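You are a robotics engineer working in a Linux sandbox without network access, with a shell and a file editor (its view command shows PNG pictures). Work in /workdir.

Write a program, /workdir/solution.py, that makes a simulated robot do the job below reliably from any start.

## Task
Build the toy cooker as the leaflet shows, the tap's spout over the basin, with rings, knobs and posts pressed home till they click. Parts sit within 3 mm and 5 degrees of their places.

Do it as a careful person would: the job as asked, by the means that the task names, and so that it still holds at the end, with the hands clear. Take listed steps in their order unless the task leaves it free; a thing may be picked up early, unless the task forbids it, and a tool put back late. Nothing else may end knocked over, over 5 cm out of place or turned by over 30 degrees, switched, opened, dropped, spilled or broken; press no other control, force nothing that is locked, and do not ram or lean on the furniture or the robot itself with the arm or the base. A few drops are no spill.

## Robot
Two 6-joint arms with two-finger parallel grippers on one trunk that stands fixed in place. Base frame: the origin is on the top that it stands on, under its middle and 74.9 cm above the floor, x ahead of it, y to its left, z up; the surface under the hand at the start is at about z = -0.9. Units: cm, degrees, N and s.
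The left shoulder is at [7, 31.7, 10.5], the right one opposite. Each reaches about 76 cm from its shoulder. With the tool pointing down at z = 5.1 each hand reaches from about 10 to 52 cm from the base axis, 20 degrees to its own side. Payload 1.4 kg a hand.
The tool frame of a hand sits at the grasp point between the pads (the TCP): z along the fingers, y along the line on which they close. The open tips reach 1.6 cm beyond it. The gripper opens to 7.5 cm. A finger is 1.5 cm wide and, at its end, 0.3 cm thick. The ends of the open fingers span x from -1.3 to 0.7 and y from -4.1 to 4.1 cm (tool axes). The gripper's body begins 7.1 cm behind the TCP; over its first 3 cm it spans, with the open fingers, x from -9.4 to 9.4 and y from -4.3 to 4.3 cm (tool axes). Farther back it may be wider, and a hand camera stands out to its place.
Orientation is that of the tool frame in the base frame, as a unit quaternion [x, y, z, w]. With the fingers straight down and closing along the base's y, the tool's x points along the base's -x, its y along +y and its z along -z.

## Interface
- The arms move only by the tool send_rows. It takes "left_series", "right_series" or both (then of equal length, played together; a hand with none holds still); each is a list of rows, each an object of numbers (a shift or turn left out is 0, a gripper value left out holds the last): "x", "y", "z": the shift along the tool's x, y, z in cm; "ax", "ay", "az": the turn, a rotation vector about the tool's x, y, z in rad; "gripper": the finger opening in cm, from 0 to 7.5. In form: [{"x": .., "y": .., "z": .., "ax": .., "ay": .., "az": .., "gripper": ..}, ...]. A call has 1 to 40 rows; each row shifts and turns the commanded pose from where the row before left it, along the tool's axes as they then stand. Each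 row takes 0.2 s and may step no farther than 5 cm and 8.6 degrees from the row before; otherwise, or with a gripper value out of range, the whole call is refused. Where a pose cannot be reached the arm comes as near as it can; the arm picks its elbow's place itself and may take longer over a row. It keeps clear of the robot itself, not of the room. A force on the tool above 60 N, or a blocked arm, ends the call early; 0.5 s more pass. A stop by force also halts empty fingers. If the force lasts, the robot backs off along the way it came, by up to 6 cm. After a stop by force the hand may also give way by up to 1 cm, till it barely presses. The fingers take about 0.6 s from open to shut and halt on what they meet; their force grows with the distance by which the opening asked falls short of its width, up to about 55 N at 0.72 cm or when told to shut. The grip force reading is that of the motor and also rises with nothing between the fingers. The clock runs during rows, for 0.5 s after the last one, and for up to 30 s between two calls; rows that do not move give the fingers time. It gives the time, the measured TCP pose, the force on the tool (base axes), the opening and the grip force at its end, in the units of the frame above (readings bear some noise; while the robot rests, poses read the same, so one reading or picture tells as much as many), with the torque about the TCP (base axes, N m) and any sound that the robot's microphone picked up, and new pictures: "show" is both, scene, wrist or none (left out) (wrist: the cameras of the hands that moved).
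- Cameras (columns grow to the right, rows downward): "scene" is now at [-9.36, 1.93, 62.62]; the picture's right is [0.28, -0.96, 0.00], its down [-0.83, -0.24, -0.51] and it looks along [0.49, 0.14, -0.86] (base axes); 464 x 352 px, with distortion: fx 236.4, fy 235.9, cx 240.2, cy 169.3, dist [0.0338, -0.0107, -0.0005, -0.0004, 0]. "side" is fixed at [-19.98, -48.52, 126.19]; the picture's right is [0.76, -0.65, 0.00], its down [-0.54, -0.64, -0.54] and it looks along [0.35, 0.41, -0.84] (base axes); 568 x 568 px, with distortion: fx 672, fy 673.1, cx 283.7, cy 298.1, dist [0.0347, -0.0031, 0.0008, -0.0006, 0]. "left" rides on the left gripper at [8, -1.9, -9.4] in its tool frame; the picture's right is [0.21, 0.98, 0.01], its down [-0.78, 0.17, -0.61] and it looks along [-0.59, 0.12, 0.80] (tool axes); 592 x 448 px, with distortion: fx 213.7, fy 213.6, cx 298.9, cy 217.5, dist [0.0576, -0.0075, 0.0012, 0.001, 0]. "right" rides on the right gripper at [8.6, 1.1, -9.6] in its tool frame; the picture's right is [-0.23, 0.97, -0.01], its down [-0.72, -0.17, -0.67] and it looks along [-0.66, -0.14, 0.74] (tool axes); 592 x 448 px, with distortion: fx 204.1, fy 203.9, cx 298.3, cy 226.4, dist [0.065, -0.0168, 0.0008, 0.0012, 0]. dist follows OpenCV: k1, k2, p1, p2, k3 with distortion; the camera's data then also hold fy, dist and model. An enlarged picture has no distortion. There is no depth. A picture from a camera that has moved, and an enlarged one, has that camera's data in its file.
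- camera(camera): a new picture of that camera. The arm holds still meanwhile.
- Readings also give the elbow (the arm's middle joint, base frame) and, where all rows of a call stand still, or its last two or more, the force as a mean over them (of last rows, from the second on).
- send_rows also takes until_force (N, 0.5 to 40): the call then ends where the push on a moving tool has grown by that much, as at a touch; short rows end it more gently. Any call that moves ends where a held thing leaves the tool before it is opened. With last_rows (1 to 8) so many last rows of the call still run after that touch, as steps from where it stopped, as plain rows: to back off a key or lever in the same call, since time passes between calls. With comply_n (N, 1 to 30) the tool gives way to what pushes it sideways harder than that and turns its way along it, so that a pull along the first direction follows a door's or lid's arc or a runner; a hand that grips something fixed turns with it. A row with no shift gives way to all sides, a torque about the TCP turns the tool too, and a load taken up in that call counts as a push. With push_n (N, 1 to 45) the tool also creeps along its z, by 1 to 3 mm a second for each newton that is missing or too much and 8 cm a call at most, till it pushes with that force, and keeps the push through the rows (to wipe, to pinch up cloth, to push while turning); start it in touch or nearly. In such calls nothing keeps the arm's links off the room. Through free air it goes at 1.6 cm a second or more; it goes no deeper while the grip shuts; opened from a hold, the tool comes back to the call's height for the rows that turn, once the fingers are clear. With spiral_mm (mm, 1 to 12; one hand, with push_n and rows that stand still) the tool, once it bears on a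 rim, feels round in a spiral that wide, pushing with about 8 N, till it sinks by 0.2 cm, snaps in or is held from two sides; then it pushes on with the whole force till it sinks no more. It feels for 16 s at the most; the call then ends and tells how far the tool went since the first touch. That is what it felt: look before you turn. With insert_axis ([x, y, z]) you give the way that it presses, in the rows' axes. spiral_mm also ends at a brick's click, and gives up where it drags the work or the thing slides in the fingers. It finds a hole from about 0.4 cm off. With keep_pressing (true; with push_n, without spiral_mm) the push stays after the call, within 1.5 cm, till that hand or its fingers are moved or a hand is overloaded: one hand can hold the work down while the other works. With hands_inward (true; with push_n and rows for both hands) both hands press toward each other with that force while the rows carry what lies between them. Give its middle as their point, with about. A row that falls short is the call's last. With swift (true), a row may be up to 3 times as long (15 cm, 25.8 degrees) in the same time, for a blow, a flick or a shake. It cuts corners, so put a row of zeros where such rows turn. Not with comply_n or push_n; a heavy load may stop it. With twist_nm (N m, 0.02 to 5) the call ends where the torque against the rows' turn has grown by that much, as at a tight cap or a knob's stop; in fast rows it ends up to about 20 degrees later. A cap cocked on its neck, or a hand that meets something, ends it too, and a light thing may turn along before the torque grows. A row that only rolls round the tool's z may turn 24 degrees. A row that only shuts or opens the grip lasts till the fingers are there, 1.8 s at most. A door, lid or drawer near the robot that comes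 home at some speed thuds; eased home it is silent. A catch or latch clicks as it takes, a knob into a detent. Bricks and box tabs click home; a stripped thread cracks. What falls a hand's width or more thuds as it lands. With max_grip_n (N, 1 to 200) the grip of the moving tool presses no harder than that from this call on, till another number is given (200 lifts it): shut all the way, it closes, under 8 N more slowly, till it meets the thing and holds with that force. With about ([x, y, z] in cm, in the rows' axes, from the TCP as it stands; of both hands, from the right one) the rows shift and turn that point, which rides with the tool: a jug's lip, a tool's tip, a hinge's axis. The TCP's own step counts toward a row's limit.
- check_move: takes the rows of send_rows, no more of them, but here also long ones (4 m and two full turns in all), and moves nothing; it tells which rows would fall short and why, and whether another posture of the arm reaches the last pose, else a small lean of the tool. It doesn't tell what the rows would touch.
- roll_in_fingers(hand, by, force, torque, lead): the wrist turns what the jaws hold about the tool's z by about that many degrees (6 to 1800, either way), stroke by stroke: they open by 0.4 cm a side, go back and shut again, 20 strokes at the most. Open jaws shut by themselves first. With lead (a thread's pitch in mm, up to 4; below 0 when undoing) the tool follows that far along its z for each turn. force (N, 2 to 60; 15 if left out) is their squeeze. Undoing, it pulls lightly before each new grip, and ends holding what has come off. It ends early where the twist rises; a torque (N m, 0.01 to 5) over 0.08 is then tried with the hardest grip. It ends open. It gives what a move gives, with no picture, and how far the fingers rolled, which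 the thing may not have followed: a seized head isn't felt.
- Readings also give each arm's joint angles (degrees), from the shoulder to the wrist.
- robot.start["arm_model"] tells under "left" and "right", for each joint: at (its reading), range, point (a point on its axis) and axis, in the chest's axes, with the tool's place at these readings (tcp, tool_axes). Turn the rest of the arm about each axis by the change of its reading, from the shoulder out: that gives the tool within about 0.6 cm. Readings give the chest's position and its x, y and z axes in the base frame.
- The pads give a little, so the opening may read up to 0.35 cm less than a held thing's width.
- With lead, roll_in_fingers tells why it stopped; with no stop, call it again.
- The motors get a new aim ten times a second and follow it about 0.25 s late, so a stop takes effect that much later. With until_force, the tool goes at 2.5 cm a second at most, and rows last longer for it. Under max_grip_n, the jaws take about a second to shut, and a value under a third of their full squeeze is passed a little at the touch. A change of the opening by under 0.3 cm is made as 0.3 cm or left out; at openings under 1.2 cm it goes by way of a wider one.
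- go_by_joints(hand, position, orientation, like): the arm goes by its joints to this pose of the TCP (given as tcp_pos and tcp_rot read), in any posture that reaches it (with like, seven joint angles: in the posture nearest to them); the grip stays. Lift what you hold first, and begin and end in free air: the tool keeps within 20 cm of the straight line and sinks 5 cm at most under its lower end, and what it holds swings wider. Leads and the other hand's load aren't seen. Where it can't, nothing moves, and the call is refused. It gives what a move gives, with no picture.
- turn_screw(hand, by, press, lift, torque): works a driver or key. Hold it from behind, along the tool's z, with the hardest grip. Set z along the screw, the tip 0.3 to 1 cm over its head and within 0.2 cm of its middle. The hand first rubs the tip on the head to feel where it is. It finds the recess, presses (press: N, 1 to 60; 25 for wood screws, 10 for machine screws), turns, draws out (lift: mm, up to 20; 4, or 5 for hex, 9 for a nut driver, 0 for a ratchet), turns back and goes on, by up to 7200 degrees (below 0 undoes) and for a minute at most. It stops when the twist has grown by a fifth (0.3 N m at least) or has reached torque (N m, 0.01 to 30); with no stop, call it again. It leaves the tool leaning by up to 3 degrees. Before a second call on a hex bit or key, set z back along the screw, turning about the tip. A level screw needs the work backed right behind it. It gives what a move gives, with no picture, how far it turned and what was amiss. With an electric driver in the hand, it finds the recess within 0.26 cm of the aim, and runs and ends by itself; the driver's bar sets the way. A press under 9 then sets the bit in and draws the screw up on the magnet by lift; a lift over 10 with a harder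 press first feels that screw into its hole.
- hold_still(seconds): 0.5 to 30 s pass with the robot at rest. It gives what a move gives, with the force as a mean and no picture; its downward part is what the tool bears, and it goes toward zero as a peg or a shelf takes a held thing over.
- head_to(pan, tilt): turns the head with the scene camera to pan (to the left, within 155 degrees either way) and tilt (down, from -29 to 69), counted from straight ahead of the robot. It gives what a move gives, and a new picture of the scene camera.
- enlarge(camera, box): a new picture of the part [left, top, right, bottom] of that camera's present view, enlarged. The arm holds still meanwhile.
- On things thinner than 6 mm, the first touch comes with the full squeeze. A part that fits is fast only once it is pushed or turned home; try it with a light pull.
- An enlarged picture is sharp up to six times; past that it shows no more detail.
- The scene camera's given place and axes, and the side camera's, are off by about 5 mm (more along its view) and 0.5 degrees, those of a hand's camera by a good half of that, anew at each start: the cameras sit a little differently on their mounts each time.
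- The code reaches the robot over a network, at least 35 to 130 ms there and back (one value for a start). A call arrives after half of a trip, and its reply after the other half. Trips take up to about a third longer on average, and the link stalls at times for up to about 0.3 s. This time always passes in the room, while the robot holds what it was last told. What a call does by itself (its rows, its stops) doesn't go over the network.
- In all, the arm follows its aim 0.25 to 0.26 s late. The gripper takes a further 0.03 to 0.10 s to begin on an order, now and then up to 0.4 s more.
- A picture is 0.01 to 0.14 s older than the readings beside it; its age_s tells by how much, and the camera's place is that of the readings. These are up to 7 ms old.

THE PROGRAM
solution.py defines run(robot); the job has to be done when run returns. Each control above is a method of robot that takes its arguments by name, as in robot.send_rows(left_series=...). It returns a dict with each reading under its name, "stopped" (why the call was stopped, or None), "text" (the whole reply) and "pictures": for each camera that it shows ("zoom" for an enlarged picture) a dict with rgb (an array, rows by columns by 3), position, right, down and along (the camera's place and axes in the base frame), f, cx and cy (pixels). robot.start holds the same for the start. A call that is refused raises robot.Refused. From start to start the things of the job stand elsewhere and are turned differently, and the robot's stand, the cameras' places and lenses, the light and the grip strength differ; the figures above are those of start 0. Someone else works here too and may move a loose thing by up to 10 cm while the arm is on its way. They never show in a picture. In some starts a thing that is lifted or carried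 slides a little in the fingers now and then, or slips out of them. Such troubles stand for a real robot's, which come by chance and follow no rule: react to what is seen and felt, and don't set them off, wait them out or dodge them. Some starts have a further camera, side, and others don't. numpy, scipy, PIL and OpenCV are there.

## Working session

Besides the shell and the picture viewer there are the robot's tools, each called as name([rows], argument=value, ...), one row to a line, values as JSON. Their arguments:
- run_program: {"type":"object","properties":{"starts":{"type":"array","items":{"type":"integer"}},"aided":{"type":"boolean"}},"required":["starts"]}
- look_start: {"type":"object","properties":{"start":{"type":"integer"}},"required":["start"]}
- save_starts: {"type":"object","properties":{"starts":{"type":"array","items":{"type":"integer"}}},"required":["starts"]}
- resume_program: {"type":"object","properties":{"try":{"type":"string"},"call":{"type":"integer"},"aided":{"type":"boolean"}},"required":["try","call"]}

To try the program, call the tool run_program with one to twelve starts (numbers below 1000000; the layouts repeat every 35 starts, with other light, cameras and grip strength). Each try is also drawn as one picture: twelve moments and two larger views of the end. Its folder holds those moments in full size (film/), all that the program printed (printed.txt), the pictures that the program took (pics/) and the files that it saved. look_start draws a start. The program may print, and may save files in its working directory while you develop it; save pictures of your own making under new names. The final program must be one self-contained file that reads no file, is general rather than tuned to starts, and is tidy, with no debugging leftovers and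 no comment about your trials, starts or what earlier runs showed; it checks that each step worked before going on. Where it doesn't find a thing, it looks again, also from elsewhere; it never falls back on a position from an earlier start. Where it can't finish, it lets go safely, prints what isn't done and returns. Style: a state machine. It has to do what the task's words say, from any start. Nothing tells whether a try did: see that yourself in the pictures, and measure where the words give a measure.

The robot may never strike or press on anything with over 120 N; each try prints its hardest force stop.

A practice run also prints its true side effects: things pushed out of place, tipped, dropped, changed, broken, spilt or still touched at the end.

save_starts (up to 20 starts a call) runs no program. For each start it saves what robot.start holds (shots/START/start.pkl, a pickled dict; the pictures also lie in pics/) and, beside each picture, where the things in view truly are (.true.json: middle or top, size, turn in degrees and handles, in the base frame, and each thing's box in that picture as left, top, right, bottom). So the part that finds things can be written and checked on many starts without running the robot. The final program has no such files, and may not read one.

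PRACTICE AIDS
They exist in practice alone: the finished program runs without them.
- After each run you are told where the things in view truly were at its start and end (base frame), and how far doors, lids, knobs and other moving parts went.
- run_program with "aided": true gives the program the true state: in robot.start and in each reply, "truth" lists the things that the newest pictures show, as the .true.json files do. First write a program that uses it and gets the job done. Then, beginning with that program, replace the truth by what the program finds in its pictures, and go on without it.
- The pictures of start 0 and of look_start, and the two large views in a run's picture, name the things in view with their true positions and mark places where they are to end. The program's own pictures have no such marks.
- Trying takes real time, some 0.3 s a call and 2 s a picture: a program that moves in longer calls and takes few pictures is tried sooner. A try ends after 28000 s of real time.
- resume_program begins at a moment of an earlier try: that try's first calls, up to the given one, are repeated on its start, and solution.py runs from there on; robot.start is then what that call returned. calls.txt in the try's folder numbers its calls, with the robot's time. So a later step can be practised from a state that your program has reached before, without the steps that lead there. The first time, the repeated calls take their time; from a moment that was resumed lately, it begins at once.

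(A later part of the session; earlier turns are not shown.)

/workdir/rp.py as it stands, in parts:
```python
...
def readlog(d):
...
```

```bash
cd /workdir && cat src/f_survey.py src/g_hands.py
```

```text
# ---------------------------------------------------------------- finding things

def rest_places(kinds):
    """The parts that start in the rest, with their poses in its frame."""
    d, scale = REST, kinds["rest"].scale
    return [(kinds[name], shift(*np.multiply((x, y, d["floor"]), scale))) for name, x, y in (
        ("board", 0, d["board_y"]), ("post", -d["post_x"], d["post_y"]), ("post", d["post_x"], d["post_y"]))]


def sliding(things, reach, degrees, height=0.1):
    """The play of things that stand on the table as one."""
    upright = things[0].kind.round and abs(things[0].pose[2, 2]) > 0.9
    return Play(things, shift(*things[0].middle), (reach, reach, height), (0, 0, 0 if upright else degrees))


def leaning(thing, degrees=3.0):
    """The play of a part that stands loosely in a slot."""
    return Play([thing], thing.pose @ shift(z=0.8), (0.15, 0.08, 0.03),
                (degrees, degrees, 2) if thing.kind.name == "post" else (degrees, 0.1, 0.3))


class Finder:
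    """Looks for things on the table: first by their colours, then by their outlines."""

    def __init__(self, room):
        self.room = room

    def cells(self, step, round_about=(25, 0), reach=95):
        points = grid(*[np.arange(-reach, reach + 0.01, step)] * 2, [self.room.table]) + (*round_about[:2], 0)
        return points[(self.room.inset(points) > 1) & (length(points[:, :2] - round_about[:2]) <= reach)]

    def top_view(self, pictures, maps, height=0.0):
        """The highest value that the pictures' maps have at that height over each cell of the room's grid."""
        cells = np.insert(np.indices(Room.CELLS[:2], float).reshape(2, -1).T, 2, self.room.table + height, 1) + Room.CORNER
        return np.max([lookup(image, picture.pixels(cells)) for picture, image in zip(pictures, maps)],
                      0).reshape(Room.CELLS[:2])

    def map_table(self, pictures):
        top = ndimage.binary_opening(self.top_view(pictures, [p.colour("table") for p in pictures]) > 0.6, iterations=1)
        labels, count = ndimage.label(top)
        sizes = np.bincount(labels[top], minlength=count + 1)
        if sizes.max() < 1000:
            raise Trouble("the table is not to be seen")
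        cells = np.argwhere(sizes[labels] > 120) + Room.CORNER[:2]
        corners = cv2.boxPoints(cv2.minAreaRect(cells.astype(np.float32)))
        self.room.edges = ConvexHull(corners).equations - (0, 0, 1)

    def map_clutter(self, pictures):
        """Takes whatever is neither table nor known for an obstacle, as high as the pictures allow it to be."""
        strange = [np.pad(cv2.morphologyEx(((p.colour("table")[1:-1, 1:-1] < 0.2) & ~p.covered(self.room.things, 0.9))
                                           .astype(np.uint8), cv2.MORPH_OPEN, np.ones((5, 5))), 1) for p in pictures]
        inside = self.room.inset(np.moveaxis(np.indices(Room.CELLS[:2]), 0, -1) + Room.CORNER[:2]) > 2.5
        standing = ndimage.binary_opening(inside & (self.top_view(pictures, strange) > 0))
        tallest = 2 * ndimage.maximum_filter(ndimage.distance_transform_edt(standing), 15)
        heights = np.zeros(Room.CELLS[:2])
        for height in range(int(tallest.max())):
            standing &= (self.top_view(pictures, strange, height) > 0) & (height < tallest)
            heights += standing
        self.room.set_clutter(heights)

    def candidates(self, members, lies, pictures, cells, count):
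        """The poses on these cells at which a group of (kind, pose) has the right colours, the best first."""
        kind, found = members[0][0], []
        stands = [turn(Z, yaw * DEG) @ lie for lie in lies
                  for yaw in ([0] if kind.round and abs(lie[2, 2]) > 0.9 else range(0, 360, 12))]
        for picture in pictures:
            known = np.pad(picture.covered(self.room.things), 1)
            maps = [np.where(known, np.float32(0.2), picture.colour(part.colour)) for part, _ in members]
            for stand in stands:
                probes = cells[:, None] + carry(stand @ members[-1][1], members[-1][0].skin[:3])
                poses = shift(*cells[lookup(maps[-1], picture.pixels(probes)).mean(1) > 0.25].T) @ stand
                scores = np.mean([colour_match(picture, part, inverse(picture.pose) @ poses @ place, image)
                                  for (part, place), image in zip(members, maps)], 0)
                found += [(scores[i], poses[i]) for i in np.argsort(-scores)[:300 // len(stands) + 10] if scores[i] > 0.15]
        chosen = []
        for _, pose in sorted(found, key=lambda pair: -pair[0]):
            if len(chosen) < count:
                distances, angles = gap(np.reshape(chosen, (-1, 4, 4)) @ shift(*kind.middle), pose @ shift(*kind.middle))
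                if not ((distances < 0.25 * kind.radius + 1.5) & (angles < 30 * DEG)).any():
                    chosen.append(pose)
        return chosen

    def recognise(self, members, lies, picture, near, reach):
        """The merit of the best fit of a group within reach of a point, and the things that it consists of."""
        kind, best = members[0][0], (0, [])
        count = 12 if kind.name == "tap" else 1 + 2 * len(lies)
        for pose in self.candidates(members, lies, [picture], self.cells(0.7 + kind.radius / 30, near, reach), count):
            things = [Thing(part, pose @ place, "rest" if i else "table") for i, (part, place) in enumerate(members)]
            fit = Fit([picture], things, [sliding(things, 0.4 + kind.radius / 25, 8)] + [leaning(t) for t in things[1:]],
                      self.room.things)
            fit.search(things, 5, 200 * len(things)).polish()
            merit = np.mean([fit.quality(thing) * ramp(fit.colour(thing), 0.05, 0.4) for thing in things])
            best = max(best, (merit, things), key=lambda pair: pair[0])
        return best

    def find(self, members, lies, views, camera, enough=0.5):
        """Takes closer looks at the likely places in the views till a group is recognised; None if it is not."""
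        kind, tried, best = members[0][0], [], (0.7 * enough, None)
        for pose in self.candidates(members, lies, views, self.cells(0.8 + kind.radius / 18), 60):
            middle = Thing(kind, pose).middle
            if len(tried) < 4 and best[0] < enough and all(length(middle - other) > 4 for other in tried):
                tried.append(middle)
                picture = camera.zoom(np.vstack([carry(pose @ place, part.corners) for part, place in members]), 3)
                best = max(best, self.recognise(members, lies, picture, middle, 3), key=lambda pair: pair[0])
        return best[1]

    def find_sized(self, make, views, camera):
        """Finds a thing whose size is not known yet; gives the thing, the picture and the fit's quality."""
        kind, best, pictures = make(1.0), (None, None, 0), []
        for pose in self.candidates([(kind, np.eye(4))], kind.lies, views, self.cells(2), 4):
            thing = Thing(kind, pose)
            if not pictures or length(thing.middle - pictures[-1][1]) > 5:
                if best[2] > 0.5:
                    break
                pictures.append((camera.zoom(carry(pose, kind.corners), 5), thing.middle))
            picture, eye = pictures[-1][0], pictures[-1][0].pose[:3, 3]
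            sight = shift(*thing.middle)
            sight[:3, :3] = np.transpose([*halo(eye - thing.middle, 4)[:2], unit(eye - thing.middle)])
            fit = Fit([picture], [thing], [Play([thing], sight, (0, 0, 4.5), 0), sliding([thing], kind.radius / 10, 8, 0)])
            if fit.search([thing], 9, 600).polish(0.5).quality(thing) > best[2]:
                foot = (thing.pose @ inverse(kind.lies[0]))[:3, 3]
                sized = make((eye[2] - self.room.table) / (eye[2] - foot[2]))
                pose = shift(*eye + sized.scale * (foot - eye)) @ turn(Z, heading(thing.pose)) @ sized.lies[0]
                best = Thing(sized, pose), picture, fit.quality(thing)
        return best


# ---------------------------------------------------------------- calibration

class Calibration:
    """Works out from views of the block how the joints' readings and the cameras' mounts are off, and the toy's size."""
    BLOCK_SPREADS = np.array([2, 2, 0.6, 2 * DEG, 0.03])                # place, heading, size
    HEAD_SPREADS = np.array([0.5, 0.5, 0.9, 0.5 * DEG, 0.5 * DEG, 0.5 * DEG])
    ARM_SPREADS = np.array([np.array([1.2, 1.0, 1.5, 2.8, 2.5, 2.8]) * DEG,             # the joints' zeros
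                            [0.25, 0.25, 0.25, 0.3 * DEG, 0.3 * DEG, 0.3 * DEG],        # the camera's mount
                            [0.4, 0.4, 0.3, 0.7 * DEG, 1.3 * DEG, 0],                   # the arm's foot
                            0.3 * SAG + 0.03 * DEG, 0.5 * BACKLASH])
    UNSTEADY = np.r_[[0.05] * 3, [0.13 * DEG] * 3]                      # what no calibration explains

    def __init__(self, room, head, block):
        self.room, self.head, self.block = room, head, block
        self.first = np.r_[block.pose[:2, 3], room.table, heading(block.pose), block.kind.scale]
        self.sightings = {camera: [] for camera in [head] + room.arms}
        self.values = np.zeros(11 + self.ARM_SPREADS.size * len(room.arms))

    def postures(self, arm, count):
        """Postures, well clear of everything and unlike each other, from which a hand's camera sees the block."""
        q = RANDOM.uniform(*arm.limits(6 * DEG), (40000, 6))
        toward = self.block.middle - ARM_BASES[arm.side]
        q[:, 0] = np.arctan2(toward[1], toward[0]) + RANDOM.uniform(-1, 1, len(q))
        q[:, 1:3] = RANDOM.uniform((-25 * DEG, 45 * DEG), (65 * DEG, 150 * DEG), (len(q), 2))
        q[:, 3:5] *= 1, 0.6
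        tools = tool_at(arm.base, q)
        eyes = tools @ arm.mount
        top = carry(self.block.pose, self.block.kind.points[self.block.kind.points[:, 2] == 0][::9])
        away = eyes[:, :3, 3] - top.mean(0)
        keep = np.flatnonzero((tools[:, 2, 2] < -0.35) & (tools[:, 2, 3] > 9) & (away[:, 2] > 0.42 * length(away))
                              & (length(away) < 50) & (abs(q[:, 0]) < 110 * DEG))
        there = carry(inverse(eyes[keep]), top)
        keep = keep[(arm.lens.holds(arm.lens.project(there), 15) & (there[..., 1] < 0.15 * there[..., 2])).mean(1) > 0.85]
        keep = keep[self.room.clearance(arm, q[keep], WIDEST) > 6]
        if len(keep) < count:
            raise Trouble(f"the {arm.side} hand's camera cannot be brought to see the block")
        nearness, chosen = 1 / (length(away[keep]) + 25), [keep[np.argsort(length(away[keep]))[len(keep) // 2]]]
        while len(chosen) < count:
            unlike = length((q[keep, None] - q[chosen]) * (1.3, 1, 1, 1, 1, 0.6)).min(1)
            chosen.append(keep[(unlike * nearness).argmax()])
        return q[chosen]

    def add(self, camera, picture, shifts, degrees):
        """Measures the camera's pose against the block, which may be off by that much, and solves anew."""
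        frame = picture.pose if camera is self.head else camera.tool
        lever, play = inverse(picture.pose) @ frame, Play([picture], frame, shifts, degrees)
        fit = Fit([picture], [self.block], [play], self.room.things)
        for _ in range(3):
            fit.undo()
            if fit.search([self.block], 11, 700).polish(0.4).quality(self.block) > 0.55:
                break
        note("sight", camera.name, "q %.2f" % fit.quality(self.block), fit.values * play.spreads / np.repeat((1, DEG), 3))  #D
        if fit.quality(self.block) > 0.45:
            doubt = np.linalg.inv(fit.knowledge + 0.01 * np.eye(6)) * np.outer(play.spreads, play.spreads)
            relative = inverse(self.block.pose) @ picture.pose
            relative[:3, 3] /= self.block.kind.scale
            weights = np.linalg.inv(np.linalg.cholesky(2 * doubt + np.diag(self.UNSTEADY ** 2)))
            self.sightings[camera].append((picture.given, camera.slack, relative, lever, weights))
            self.solve()

    def adopt(self, values):
        self.head.mount_error = values[5:11] * self.HEAD_SPREADS
        for arm, own in zip(self.room.arms, values[11:].reshape(-1, 5, 6) * self.ARM_SPREADS):
            arm.offsets, arm.mount_error, arm.base = own[0], own[1], arm.given_base @ twist(own[2])
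            arm.sag, arm.backlash = SAG + own[3], abs(BACKLASH + own[4])
        x, y, self.room.table, yaw, scale = self.first + values[:5] * self.BLOCK_SPREADS
        return shift(x, y, self.room.table + BLOCK["high"] * scale) @ turn(Z, yaw), scale

    def misses(self, values):
        pose, scale = self.adopt(values)
        out = [values]
        for camera, sightings in self.sightings.items():
            if sightings:
                given, slack, relative, lever, weights = (np.array(column) for column in zip(*sightings))
                relative[:, :3, 3] *= scale
                miss = untwist(inverse(pose @ relative @ lever) @ camera.true_pose(given, slack) @ lever)
                miss = weights @ miss[..., None]
                out.append((miss / (1 + (miss ** 2).sum(1, keepdims=True) / 40) ** 0.3).ravel())
        return np.concatenate(out)

    def solve(self):
        self.values = least_squares(self.misses, self.values, method="lm", xtol=1e-4, ftol=1e-5).x
        self.block.pose, scale = self.adopt(self.values)
        self.block.kind = make_block(scale)


# ---------------------------------------------------------------- handling the parts

class Handling:
    """The skills of the hands, each of which measures before it acts and checks what it did."""

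    def __init__(self, room, head):
        self.room, self.head = room, head

    def block_plays(self, frame, reach=0.25):
        built = self.room.at("home", "socket")
        return [Play([self.room.block] + built, frame, 0.1, 0.15), sliding([self.room.block] + built, reach, 3 * reach, 0)]

    # -- taking a part

    def locate(self, arm, thing):
        """Measures, from close by, a part that is to be taken."""
        room = self.room
        pictures = [arm.zoom(carry(thing.pose, thing.kind.corners), 2.0)]
        if thing.place == "table":
            things, plays = [thing], [sliding([thing], 0.45, 20 / thing.kind.radius, 0.15)]
        elif thing.place == "rest":
            things = room.named("rest") + room.at("rest")
            plays = [sliding(things, 0.4, 1.0, 0.15)] + [leaning(other, 1.5) for other in room.at("rest")]
            pictures.append(arm.look())
        else:
            things, plays = [room.block, thing], self.block_plays(arm.tool) + [leaning(thing, 1.0)]
            pictures.append(arm.look())
        fit = Fit(pictures, things, plays, room.things).search(things, 7).search([thing], 5).polish()
        note("locate", thing.kind.name, "q %.2f c %.2f" % (fit.quality(thing), fit.colour(thing)), change(fit, thing)); overlay(fit, "%03d_locate" % pictures[0].call)  #D
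        if fit.quality(thing) < 0.3 or fit.colour(thing) < 0.1:
            fit.undo()
            raise Trouble(f"the {thing.kind.name} is not where it was")

    def take(self, thing, move):
        arm, kind = move.arm, thing.kind
        hold = inverse(thing.pose) @ move.source @ kind.grasps[move.grasp]
        arm.set_jaws(jaw_room(kind, move.grasp, True))
        arm.approach(thing.pose @ hold @ shift(z=-4))
        for back in (2.0, 0.0):
            self.locate(arm, thing)
            arm.slide(thing.pose @ hold @ shift(z=-back))
            arm.settle(0.1, 2)
        note("at grasp", untwist(inverse(thing.pose @ hold) @ arm.tool) / np.repeat((1, DEG), 3))  #D
        arm.set_jaws(0, kind.squeeze)
        note("width", arm.opening, kind.widths[move.grasp], untwist(inverse(thing.pose @ hold) @ arm.tool) / np.repeat((1, DEG), 3))  #D
        if not -0.45 < arm.opening - kind.widths[move.grasp] < 0.35 or arm.opening < 0.15:
            arm.set_jaws(jaw_room(kind, move.grasp, True))
            raise Trouble(f"the fingers did not get hold of the {kind.name}")
        miss = untwist(inverse(arm.tool) @ thing.pose @ hold) * (1, 0, 1, 0, 1, 0)      # the pads square the part up
        lift = self.room.lift_for(thing)
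        arm.load, arm.grip, thing.place = thing, twist(miss) @ inverse(hold), "hand"
        arm.slide(shift(z=lift) @ arm.target, 0.6)
        arm.rise(2)

    def let_go(self, arm, place):
        thing = arm.load
        arm.set_jaws(arm.opening + 1.2)
        arm.load, thing.place = None, place
        arm.slide(arm.target @ shift(z=-4))

    # -- putting it down

    def measure(self, arm, thing, seat, first=False):
        """Measures the block, and a part in the hand or on the block, in the same pictures."""
        room, kind = self.room, thing.kind
        near = np.vstack([carry(pose, kind.corners) for pose in (thing.pose, seat)])
        pictures = [arm.look(), arm.zoom(near[near[:, 2] < near[:, 2].min() + 11], 1.2)]
        guides = [t for t in room.at("home") if t.kind.name == "post" and kind.name in ("board", "plank")]
        plays = self.block_plays(arm.tool) + [leaning(post, 0.4) for post in guides]
        if thing.place == "hand":
            plays.append(Play([thing], arm.tool, (0.15, 0.06, 0.15), (0.8, 2.5, 0.8)))
        else:
            plays.append(Play([thing], thing.pose @ shift(z=kind.entry / 2), (0.1, 0.1, 0.3), 1.5))
        if guides:
            pictures.append(self.head.zoom(near, 2))
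            plays.append(Play(pictures[-1:], room.block.pose, 0.25, 0.3))
        fit = Fit(pictures, [room.block, thing] + guides, plays, room.things)
        fit.search([room.block], 6).search([thing], 6).polish(0.15)
        note("measure q %.2f %.2f n %d %d" % (fit.quality(room.block), fit.quality(thing), len(fit.matches[room.block]), len(fit.matches[thing])), "blk", change(fit, room.block), "part", change(fit, thing)); overlay(fit, "%03d_measure" % pictures[0].call)  #D
        if fit.quality(room.block) < 0.4:
            fit.undo()
            raise Trouble("the block is not where it was")
        if thing.place == "hand":
            arm.grip = inverse(arm.tool) @ thing.pose
        return fit.quality(thing)

    def put_down(self, arm, pose):
        thing = arm.load
        arm.approach(shift(z=2) @ pose @ inverse(arm.grip))
        arm.slide(shift(z=0.3) @ pose @ inverse(arm.grip))
        arm.settle(0.1, 1)
        arm.slide(shift(z=-0.2) @ pose @ inverse(arm.grip), 0.3)
        self.let_go(arm, "table")
        thing.pose = pose

    def enter(self, arm, seat):
        """Lowers the part onto its seat; tells whether it went in."""
        thing, entry = arm.load, arm.load.kind.entry
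        arm.slide(shift(z=entry + 0.3) @ seat @ inverse(arm.grip), 0.4)
        arm.settle(0.04, 3)
        for depth in (-0.1, 0.1, 0.4, 0.8, 1.3):
            lead = arm.lead
            if depth < 0.5:
                lead = lead + joints_for(arm.base, shift(z=arm.tool[2, 3] - arm.target[2, 3]) @ arm.target) - arm.q
            arm.follow(joints_for(arm.base, shift(z=entry - depth) @ seat @ inverse(arm.grip))[None], 0.3, lead)
            note("  enter", depth, untwist(inverse(shift(z=entry) @ seat) @ thing.pose) / np.repeat((1, DEG), 3), arm.reply[arm.side + "_contact_force"])  #D
            if thing.pose[2, 3] < seat[2, 3] + entry - 0.45:
                return True
        return False

    def push_home(self, arm, seat):
        """Pushes the part down, harder and harder if it has to click; tells whether it got there."""
        thing, clicks = arm.load, arm.clicks
        arm.slide(shift(z=seat[2, 3] + thing.kind.drop - thing.pose[2, 3]) @ arm.tool, 0.4)
        lead = arm.lead
        for force in (4, 10, 18, 27, 36, 45) if thing.kind.clicks else (2, 5):
            note("  push", force, untwist(inverse(seat) @ thing.pose) / np.repeat((1, DEG), 3), arm.reply[arm.side + "_contact_force"], arm.clicks)  #D
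            if arm.clicks > clicks or not thing.kind.clicks and thing.pose[2, 3] < seat[2, 3] + thing.kind.drop + 0.15:
                break
            arm.lean(lead + arm.lead_for((0, 0, -force), thing.pose[:3, 3]), 0.6)
        note("  pushed", untwist(inverse(seat) @ thing.pose) / np.repeat((1, DEG), 3), arm.reply[arm.side + "_contact_force"], arm.clicks)  #D
        arm.relax()

    def insert(self, arm, spot):
        room, thing, kind = self.room, arm.load, arm.load.kind
        on_block = inverse(room.block.pose) @ spot.pose
        arm.approach(shift(z=spot.lift + 1) @ spot.pose @ inverse(arm.grip))
        self.measure(arm, thing, spot.pose)
        for aside in [(0, 0)] * 2 + list(0.13 * halo(np.array([0, 0, 1.0]), 5)[:, :2]):
            arm.slide(shift(z=spot.lift) @ room.block.pose @ on_block @ inverse(arm.grip), 0.6)
            arm.settle(0.06, 2)
            self.measure(arm, thing, room.block.pose @ on_block)
            seat = room.block.pose @ on_block
            if self.enter(arm, shift(*aside) @ seat):
                self.push_home(arm, seat)
                self.let_go(arm, spot.place)
                thing.pose = seat
                self.measure(arm, thing, seat)
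                note("SEATED", kind.name, untwist(inverse(room.block.pose @ on_block) @ thing.pose) / np.repeat((1, DEG), 3))  #D
                return
        raise Trouble(f"the {kind.name} does not go in")
```

```bash
cd /workdir && cat src/z_job.py dev.py build.py ed.py rp.py lib.py
```

```text
# ---------------------------------------------------------------- the job

State = Enum("State", "PARK ORIENT CALIBRATE SURVEY ARRANGE CHOOSE TAKE PLACE RECOVER FINISH GIVE_UP DONE")


class Job:
    """The state machine: each state is a method that does its work and returns the next state."""

    def __init__(self, robot):
        self.robot, self.room = robot, Room()
        self.room.arms = [Arm(robot, self.room, side) for side in ARM_BASES]
        self.head = Head(robot, self.room)
        self.finder, self.planner = Finder(self.room), Planner(self.room)
        self.handling = Handling(self.room, self.head)
        self.kinds, self.steps, self.thing, self.move = {}, list(STEPS), None, None
        self.state = State.PARK

    def run(self):
        while self.state is not State.DONE:
            snapshot(self)  #D
            try:
                self.state = getattr(self, self.state.name.lower())()
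            except (Trouble, self.robot.Refused) as trouble:
                note("TROUBLE", trouble)  #D
                self.state = State.DONE

    def stow(self, but=None):
        for arm in self.room.arms:
            if arm is not but and abs(arm.aim - STOWED).max() > 8 * DEG:
                arm.rise(3)
                arm.travel(STOWED)

    def park(self):
        """Lifts both hands clear of whatever they start next to, and folds the arms out of the head's view."""
        for arm in self.room.arms:
            arm.rise(12)
            arm.swing(np.r_[arm.aim[0], STOWED[1:3], arm.aim[3:]])
            arm.swing(STOWED)
            arm.resync()
        return State.ORIENT

    def orient(self):
        """Finds the table and the large things, well enough to move about."""
        room, views = self.room, self.head.look_round()
        self.finder.map_table(views)
        room.things = []
        for make in (make_block, make_leaflet):
            room.things.append(self.finder.find_sized(make, views, self.head)[0])
        kinds = make_kinds(room.block.kind.scale)
        room.things += self.finder.find([(kinds["rest"], np.eye(4))] + rest_places(kinds), kinds["rest"].lies, views, self.head) or []
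        self.finder.map_clutter(views)
        return State.CALIBRATE

    def calibrate(self):
        room, block = self.room, self.room.block
        calibration = Calibration(room, self.head, block)
        calibration.add(self.head, self.head.zoom(carry(block.pose, block.kind.corners), 2), 0.3, 0.3)
        for arm in room.arms:
            for q in calibration.postures(arm, 10):
                arm.travel(q, 5)
                seen = len(calibration.sightings[arm])
                picture = arm.look() if seen < 2 else arm.zoom(carry(block.pose, block.kind.corners), 2.5)
                calibration.add(arm, picture, 0.4 + 1.6 / (seen + 1), 0.8 + 2.7 / (seen + 1))
            arm.travel(STOWED, 5)
        for arm in room.arms: note(arm.side, arm.offsets / DEG, arm.mount_error[:3], untwist(inverse(arm.given_base) @ arm.base) / np.repeat((1, DEG), 3), arm.backlash / DEG)  #D
        note("chi", (calibration.misses(calibration.values)[len(calibration.values):].reshape(-1, 6) ** 2).sum(1).round(0), "L", block.kind.scale * 27, room.table)  #D
        self.kinds = make_kinds(block.kind.scale)
        room.things = [block]
        return State.SURVEY

    def survey(self):
        room, kinds = self.room, self.kinds
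        self.stow()
        views = self.head.look_round()
        self.finder.map_table(views)
        room.things.append(self.finder.find_sized(make_leaflet, views, self.head)[0])
        room.things += self.finder.find([(kinds["rest"], np.eye(4))] + rest_places(kinds), kinds["rest"].lies, views, self.head) or []
        for name in ("plank", "ring", "ring", "red knob", "red knob", "blue knob", "basin", "tap"):
            kind = kinds[name]
            found = self.finder.find([(kind, np.eye(4))], kind.lies if name == "tap" else kind.lies[:1], views, self.head) or []
            note(name, [t.middle for t in found])  #D
            room.things += found
        self.finder.map_clutter(views)
        return State.CHOOSE

    def choose(self):
        if not self.steps:
            self.stow()
            return State.DONE
        name, place = self.steps[0]
        goal = seat(self.kinds[name], self.room.block.pose, place)
        ways = [(*self.planner.route(thing, goal, {}), thing) for thing in self.room.named(name) if thing.place != "home"]
        cost, self.move, self.thing = min(ways, key=lambda way: way[0], default=(np.inf, None, None))
        if not np.isfinite(cost):
            note("NO WAY", name)
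            self.steps.pop(0)
            return State.CHOOSE
        note("CHOSE", name, "%.1f" % cost, self.move.arm.side, self.move.grasp, self.move.target.place, "tilt %.0f" % np.degrees(np.arccos(-self.thing.kind.grasps[self.move.grasp][2, 2])))  #D
        return State.TAKE

    def take(self):
        self.stow(but=self.move.arm)
        self.handling.take(self.thing, self.move)
        return State.PLACE

    def place(self):
        arm, spot = self.move.arm, self.move.target
        if spot.place == "table":
            self.handling.put_down(arm, spot.pose)
        else:
            self.handling.insert(arm, spot)
        if spot.place == "home":
            self.steps.pop(0)
        self.stow()
        return State.CHOOSE


def run(robot):
    Job(robot).run()


# ================================================================ DEV ONLY
import pickle, time, os, sys, traceback
np.set_printoptions(precision=2,suppress=True,linewidth=200)
_LOG=[]; _T0=[0]
def note(*a):
    with open('notes.txt','a') as f: print('[%d %.0f]'%(len(_LOG)-1+_BASE[0],time.process_time()-_T0[0]),*a,file=f)
class Recorder:
    def __init__(s,robot):
        s._r=robot; s.start=robot.start; s.Refused=robot.Refused; _T0[0]=time.process_time(); s._add('start',{},robot.start)
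    def _add(s,n,k,r):
        for c,p in r.get('pictures',{}).items(): p['call']=len(_LOG)+_BASE[0]
        e=(n,k,{a:({c:{x:y for x,y in p.items() if x!='rgb'} for c,p in b.items()} if a=='pictures' else b) for a,b in r.items()})
        _LOG.append(e)
        with open('log.pkl','ab') as f: pickle.dump(e,f)
    def __getattr__(s,n):
        def f(**k):
            try: r=getattr(s._r,n)(**k)
            except s.Refused as e: note('REFUSED',n,str(e)[:300]); raise
            s._add(n,k,r)
            if r.get('stopped'): note('STOPPED',r['stopped'])
            if r.get('sound'): note('SOUND',r['sound'])
            return r
        return f
def true_things():
    out=[]
    for n,k,r in _LOG[::-1]:
        if r.get('truth'): return r['truth']
    return out
def overlay(fit,name,things=None):
    os.makedirs('ov',exist_ok=True)
    for j,p in enumerate(fit.pictures):
        im=p.rgb[:,:,::-1].copy(); k=2 if p.warp.any() else 1.3; im=cv2.resize(im,None,fx=k,fy=k,interpolation=cv2.INTER_CUBIC)
        for pic,t,pts,nr in fit.sights(things or fit.things,400):
            if pic is p:
                u=p.pixels(carry(t.pose,pts)); d,c=p.seek(u,nr,np.full(len(u),3.0))
                for a,dd,cc in zip(u,d,c): cv2.circle(im,tuple(np.round(((a+.5)*k-.5)*16).astype(int)),14,(0,255,0) if cc>.4 and abs(dd)<1.2 else (255,0,255),-1,cv2.LINE_AA,4)
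        cv2.imwrite('ov/%s_%d.jpg'%(name,j),im,[1,88])
_pinit=Picture.__init__
def _pi(s,data,*a): _pinit(s,data,*a); s.call=data.get('call',-1)
Picture.__init__=_pi
def guarded(f):
    def g(robot):
        try: f(robot)
        except Exception: note(traceback.format_exc()); print('CRASH')
    return g
def change(fit,t):
    a=fit.start[t]@shift(*t.kind.middle); b=t.pose@shift(*t.kind.middle)
    return np.r_[(b-a)[:3,3],untwist(b@inverse(a))[3:]/DEG]
class _P(pickle.Pickler):
    def persistent_id(s,o):
        if isinstance(o,type) and globals().get(o.__name__) is o and o.__module__==Thing.__module__: return ('cls',o.__name__)
        t=type(o).__name__
        if t=='Recorder': return ('robot',)
        if t=='Kind': return ('kind',o.name,float(o.scale))
        if t=='State': return ('state',o.name)
        if t=='Picture': return ('none',)
def snapshot(job):
    os.makedirs('st',exist_ok=True); note('==',job.state.name)
    with open('st/%04d_%s.pkl'%(len(_LOG)-1+_BASE[0],job.state.name),'wb') as f:
        c=job.room.clutter; job.room.clutter=None; _P(f).dump(job); job.room.clutter=c
    if globals().get('STOP') and STOP(job): raise SystemExit
def restore(f,robot):
    cache={}
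    class U(pickle.Unpickler):
        def persistent_load(s,p):
            if p[0]=='cls': return globals()[p[1]]
            if p[0]=='robot': return robot
            if p[0]=='state': return State[p[1]]
            if p[0]=='kind':
                if p[1]=='leaflet': return make_leaflet(p[2])
                if p[2] not in cache: cache[p[2]]=make_kinds(p[2])
                return cache[p[2]][p[1]]
    job=U(open(f,'rb')).load(); job.room.set_clutter(job.room.heights); return job
_BASE=[0]
def run(robot):
    robot=Recorder(robot)
    try:
        if globals().get('RESUME'):
            _BASE[0]=int(os.path.basename(RESUME)[:4]); job=restore(RESUME,robot)
            if globals().get('PATCH'): PATCH(job)
        else: job=Job(robot)
        globals()['JOB']=job; job.run()
    except SystemExit: pass
    except Exception: note(traceback.format_exc()); print('CRASH')
"""build.py [dev] [extra files]: concatenates src into solution.py"""
import sys,glob
a=sys.argv[1:]; fs=sorted(glob.glob('/workdir/src/[a-z]_*.py'))
text=''.join(open(f).read() for f in fs)
if a and a[0]=='dev': text+=''.join(open(f).read() for f in ['/workdir/dev.py']+a[1:])
else: text=''.join(l for l in text.splitlines(True) if not l.rstrip().endswith('#D'))
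open('/workdir/solution.py','w').write(text); compile(text,'solution.py','exec'); print(len(text.splitlines()),'lines')
def sub(f,*pairs):
    import glob
    p=glob.glob('/workdir/src/'+f+'*')[0] if len(f)==1 else f; s=open(p).read()
    for a,b in zip(pairs[::2],pairs[1::2]):
        assert s.count(a)==1,(f,a,s.count(a)); s=s.replace(a,b)
    open(p,'w').write(s)
def redef(f,name,text):
    """replace a def/class (by its header start, incl. indentation) with text"""
    import glob,re
    p=glob.glob('/workdir/src/'+f+'*')[0]; L=open(p).read().split('\n')
    i=[k for k,l in enumerate(L) if l.startswith(name)]; assert len(i)==1,(name,i); i=i[0]
    ind=len(name)-len(name.lstrip()); j=i+1
    while j<len(L) and (not L[j].strip() or len(L[j])-len(L[j].lstrip())>ind): j+=1
    while not L[j-1].strip(): j-=1
    new=text.strip('\n').split('\n') if text.strip() else []
    if not new:
        while j<len(L) and not L[j].strip() and not L[i-1].strip(): i-=1
    open(p,'w').write('\n'.join(L[:i]+new+L[j:]))
"""dev: replay a run's log through the current code. rp.py rundir [extra files]"""
from lib import *
def readlog(d):
    L=[]
    with open(d+'/log.pkl','rb') as f:
        while True:
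            try: L.append(pickle.load(f))
            except EOFError: break
    by={}
    for f in sorted(glob.glob(d+'/pics/*.png'),key=lambda f:int(os.path.basename(f).split('_')[0])): by.setdefault(f.split('_')[-1][:-4],[]).append(f)
    for n,k,r in L:
        for c,p in r.get('pictures',{}).items():
            if by.get(c): p['file']=by[c].pop(0)
    return L
def withrgb(r):
    r=dict(r); r['pictures']={c:dict(p,rgb=cv2.imread(p['file'])[:,:,::-1].copy()) for c,p in r.get('pictures',{}).items()}; return r
class End(BaseException): pass
class Replay:
    class Refused(Exception): pass
    def __init__(s,d,upto=10**9): s.L=readlog(os.path.abspath(d))[:upto+1]; s.i=0; s.start=withrgb(s.L[0][2])
    def __getattr__(s,n):
        def f(**k):
            s.i+=1
            if s.i>=len(s.L) or s.L[s.i][0]!=n: raise End('%d %s vs %s'%(s.i,n,s.L[s.i][0] if s.i<len(s.L) else None))
            return withrgb(s.L[s.i][2])
        return f
def load(*extra):
    for f in sorted(glob.glob('/workdir/src/[y-z]_*.py'))+['/workdir/dev.py']+['/workdir/'+e for e in extra]: exec(compile(open(f).read(),f,'exec'),G)
    os.makedirs('/workdir/tmp',exist_ok=True); os.chdir('/workdir/tmp'); os.system('rm -rf notes.txt log.pkl ov')
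if __name__=='__main__':
    R=Replay(sys.argv[1]); load(*sys.argv[2:])
    try: G['run'](R)
    except End as e: print('END',e)
    print(open('notes.txt').read()[-3000:])
"""dev: load the src modules into one namespace"""
import os,glob,sys,types,pickle,json,time
os.environ['OMP_NUM_THREADS']=os.environ['OPENBLAS_NUM_THREADS']='1'
for _f in sorted(glob.glob('/workdir/src/[a-x]_*.py')): exec(compile(open(_f).read(),_f,'exec'),globals())
np.set_printoptions(precision=2,suppress=True,linewidth=200)
G=globals()
```

```bash
cd /workdir && ls runs/012_start12 runs/012_start12/ov runs/012_start12/st runs/012_start12/film; cat mont.py tr.py; head -5 runs/012_start12/calls.txt; tail -3 runs/012_start12/calls.txt
```

```text
runs/012_start12:
calls.txt
film
film.png
log.pkl
notes.txt
ov
pics
printed.txt
solution.py
st

runs/012_start12/film:
00_0s.png
01_23s.png
02_39s.png
03_70s.png
04_98s.png
05_132s.png
06_171s.png
07_193s.png
08_239s.png
09_301s.png
10_373s.png
11_443s.png

runs/012_start12/ov:
081_locate_0.jpg
083_locate_0.jpg
095_measure_0.jpg
095_measure_1.jpg
100_measure_0.jpg
100_measure_1.jpg
113_measure_0.jpg
113_measure_1.jpg
121_locate_0.jpg
124_locate_0.jpg
133_measure_0.jpg
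133_measure_1.jpg
138_measure_0.jpg
138_measure_1.jpg
152_measure_0.jpg
152_measure_1.jpg
166_measure_0.jpg
166_measure_1.jpg
180_measure_0.jpg
180_measure_1.jpg
194_measure_0.jpg
194_measure_1.jpg
208_measure_0.jpg
208_measure_1.jpg
222_measure_0.jpg
222_measure_1.jpg

runs/012_start12/st:
0000_PARK.pkl
0008_ORIENT.pkl
0014_CALIBRATE.pkl
0060_SURVEY.pkl
0076_CHOOSE.pkl
0076_TAKE.pkl
0089_PLACE.pkl
0116_CHOOSE.pkl
0116_TAKE.pkl
0128_PLACE.pkl
import sys, cv2, numpy as np
def mont(imgs, cols, out=None, labels=None):
    h=max(i.shape[0] for i in imgs); w=max(i.shape[1] for i in imgs)
    rows=(len(imgs)+cols-1)//cols
    M=np.zeros((rows*h,cols*w,3),np.uint8)
    for k,i in enumerate(imgs):
        i=i.copy()
        if i.ndim==2: i=cv2.cvtColor(i,cv2.COLOR_GRAY2BGR)
        if labels: cv2.putText(i,str(labels[k]),(4,16),cv2.FONT_HERSHEY_SIMPLEX,0.55,(0,255,255),2)
        M[(k//cols)*h:(k//cols)*h+i.shape[0],(k%cols)*w:(k%cols)*w+i.shape[1]]=i
    if out: cv2.imwrite(out,M)
    return M
if __name__=='__main__':
    out=sys.argv[1]; cols=int(sys.argv[2]); sc=float(sys.argv[3])
    fs=sys.argv[4:]
    imgs=[cv2.resize(cv2.imread(f),None,fx=sc,fy=sc,interpolation=cv2.INTER_AREA if sc<1 else cv2.INTER_CUBIC) for f in fs]
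    mont(imgs,cols,out,[f.replace('pics/','').replace('.png','')[-22:] for f in fs])
import json,glob,pickle,numpy as np
def truth(s):
    best=[]
    for c in ('side','scene','left','right'):
        try: t=json.load(open(f'shots/{s}/pics/000_{c}.true.json'))['things']
        except FileNotFoundError: continue
        for x in t:
            if not any(x['name']==y['name'] and x['centre']==y['centre'] for y in best): best.append(x)
    return best
if __name__=='__main__':
    for s in range(35):
        T=truth(s)
        g=lambda n:[x for x in T if x['name']==n]
        f=lambda x:'(%.0f,%.0f)'%tuple(x['centre'][:2])
        fy=lambda x:'(%.0f,%.0f,%.0f)'%(*x['centre'][:2],x['yaw'])
        print(s,'blk',*[fy(x) for x in g('toy cooker block')],'rest',*[fy(x) for x in g('parts rest')],'tap',*[fy(x)+str(x['tilt']) for x in g('toy tap')],'plk',*[fy(x) for x in g('red toy plank')],'bas',*[f(x) for x in g('toy sink basin')],'rng',*[f(x) for x in g('toy hob ring')],'rk',*[f(x) for x in g('red toy knob')],'bk',*[f(x) for x in g('blue toy knob')], len(T))
1 3.2 s send_rows
2 6.1 s send_rows
3 10.7 s send_rows
4 11.6 s go_by_joints
5 14.8 s send_rows
230 439.8 s send_rows
231 441.4 s send_rows
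232 443.2 s send_rows
```

View /workdir/runs/012_start12/film.png

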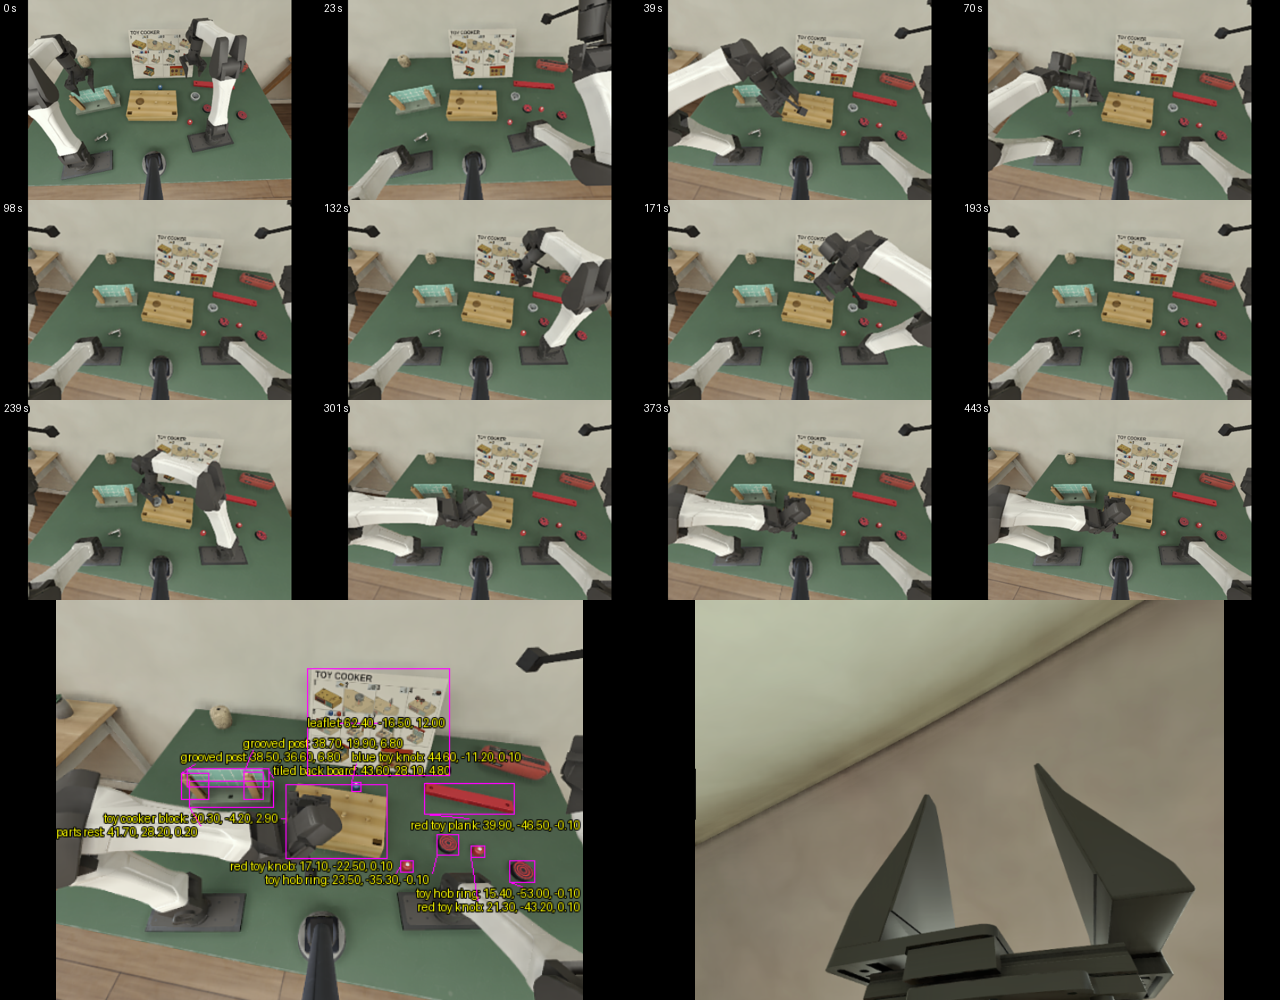

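```bash
cd /workdir && cat > tmv.py <<'EOF'
"""tmv.py rundir: when did things move (aided truth)"""
from rp import *
L=readlog(sys.argv[1]); last={}
for i,(n,k,r) in enumerate(L):
    T=r.get('truth')
    if not T: continue
    if isinstance(T,dict): T=T.get('things',T)
    for t in T:
        nm=t['name']; c=np.array(t['centre']); prev=last.setdefault(nm,[])
        if not any(np.abs(c-p).max()<0.15 for p in prev):
            if i>0: print(i,n,nm,c,t.get('yaw'),t.get('tilt'))
            elif 'rest' in nm or 'tap' in nm: print(i,nm,c,t.get('yaw'))
            prev.append(c)
EOF
python3 tmv.py runs/012_start12; python3 mont.py v/a.png 3 0.62 runs/012_start12/ov/{124_locate_0,133_measure_1,138_measure_1}.jpg; python3 -c "
import pickle
from rp import *
L=readlog('runs/012_start12'); print(L[148][2]['text'][:1500]); print(L[0][2]['truth'][:2])"
```

```text
0 toy tap [16.6 24.1  0. ] 119.0
0 parts rest [39.  27.   0.2] -87.0
88 send_rows toy sink basin [ 32.5 -30.8   2.2] -171.0 0
89 send_rows toy sink basin [ 32.6 -30.8   4.2] -171.0 0
90 send_rows toy sink basin [ 35.6 -30.9   5.9] -170.0 8
91 send_rows toy sink basin [33.3  3.7 14. ] -121.0 10
92 send_rows toy sink basin [32.2  2.4 11.7] -122.0 1
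93 send_rows toy sink basin [32.1  2.3  8.3] -122.0 1
94 send_rows toy sink basin [32.2  2.4  8.5] -122.0 0
97 send_rows toy sink basin [32.2  2.3  7.5] -122.0 1
98 send_rows toy sink basin [32.2  2.3  7.8] -122.0 0
102 send_rows toy sink basin [32.1  2.1  7.6] -122.0 1
104 send_rows toy sink basin [32.1  2.2  7.3] -122.0 2
107 send_rows toy sink basin [32.   2.1  6.7] -122.0 2
108 send_rows toy sink basin [32.1  2.3  6.5] -122.0 1
109 send_rows toy sink basin [32.2  2.4  5.8] -121.0 1
111 send_rows toy sink basin [32.2  2.4  5.1] -121.0 0
118 send_rows tiled back board [43.6 28.1  4.8] 91.0 6
118 send_rows grooved post [38.5 36.6  6.8] 91.0 8
118 send_rows grooved post [38.7 19.9  6.8] 91.0 8
118 send_rows parts rest [41.7 28.2  0.2] -89.0 0
127 send_rows toy tap [16.7 24.2  1.6] 120.0 93
128 send_rows toy tap [16.7 24.2  3.6] 121.0 93
129 send_rows toy tap [26.9 16.9  5.4] -78.0 54
130 send_rows toy tap [23.8 -7.  40.5] -3.0 72
131 send_rows toy tap [27.   1.7 13.3] -12.0 0
132 send_rows toy tap [27.   1.9 10.4] -12.0 0
135 send_rows toy tap [27.   2.   9.2] -12.0 1
136 send_rows toy tap [27.1  1.8  9.1] -12.0 1
140 send_rows toy tap [27.1  2.   9. ] -11.0 0
142 send_rows toy tap [27.1  2.1  8.7] -11.0 1
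145 send_rows toy tap [27.2  1.8  8.7] -11.0 1
148 send_rows toy tap [27.4  1.6  8.7] -11.0 2
149 send_rows toy tap [27.   2.2  8.9] -12.0 1
158 send_rows toy tap [27.1  1.8  8.9] -11.0 0
164 send_rows toy tap [26.9  1.8  9.2] -12.0 0
170 send_rows toy tap [26.9  2.1  8.7] -11.0 1
174 send_rows toy tap [27.   1.9  8.7] -11.0 0
176 send_rows toy tap [27.2  1.6  8.7] -11.0 2
190 send_rows toy tap [27.4  1.4  8.8] -11.0 3
207 send_rows toy tap [27.   1.7  9.4] -12.0 0
213 send_rows toy tap [27.3  1.9  9. ] -11.0 0
time: 323.7
left_tcp_pos: [25.26, 0.5, 12.27]
left_tcp_rot: [0.067, 0.819, -0.074, 0.564]
left_contact_force: [-0.3, 1.3, 3.5]
left_moment: [0.1, 0.01, -0.01]
left_grip_width: 4.19
left_finger_force: 58.6
left_joint angles: [78.0, -8.6, 0.0, 134.2, 7.0, 148.6, 40.9]
left_elbow: [5.59, 31.9, 36.59]
right_tcp_pos: [25.76, -30.44, 62.06]
right_tcp_rot: [0.014, 0.306, 0.0, 0.952]
right_contact_force: [-0.3, 1.2, 0.6]
right_moment: [-0.04, -0.01, -0.04]
right_grip_width: 6.57
right_finger_force: 0.3
right_joint angles: [0.0, -46.2, 0.0, 109.7, -27.8, 91.6, 0.5]
right_elbow: [-11.11, -30.0, 28.8]
left joints allow a turn about the tool's z of: [170.0, -70.0]
chest position: [0.02, -0.0, 10.48]
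chest axes: [[1.0, 0.0, 0.0], [0.0, 1.0, 0.0], [0.0, 0.0, 1.0]]
head pan, tilt: [0.0, 55.9]
[{'name': 'toy cooker block', 'centre': [30.3, -4.2, 2.9], 'size': [26.6, 16.7, 7.6], 'yaw': 79.0, 'tilt': 0, 'foot_top_z': [-0.9, 6.7]}, {'name': 'toy sink basin', 'centre': [32.6, -30.8, 0.4], 'size': [5.5, 5.5, 2.6], 'yaw': -171.0, 'tilt': 0, 'foot_top_z': [-0.9, 1.7]}]
```

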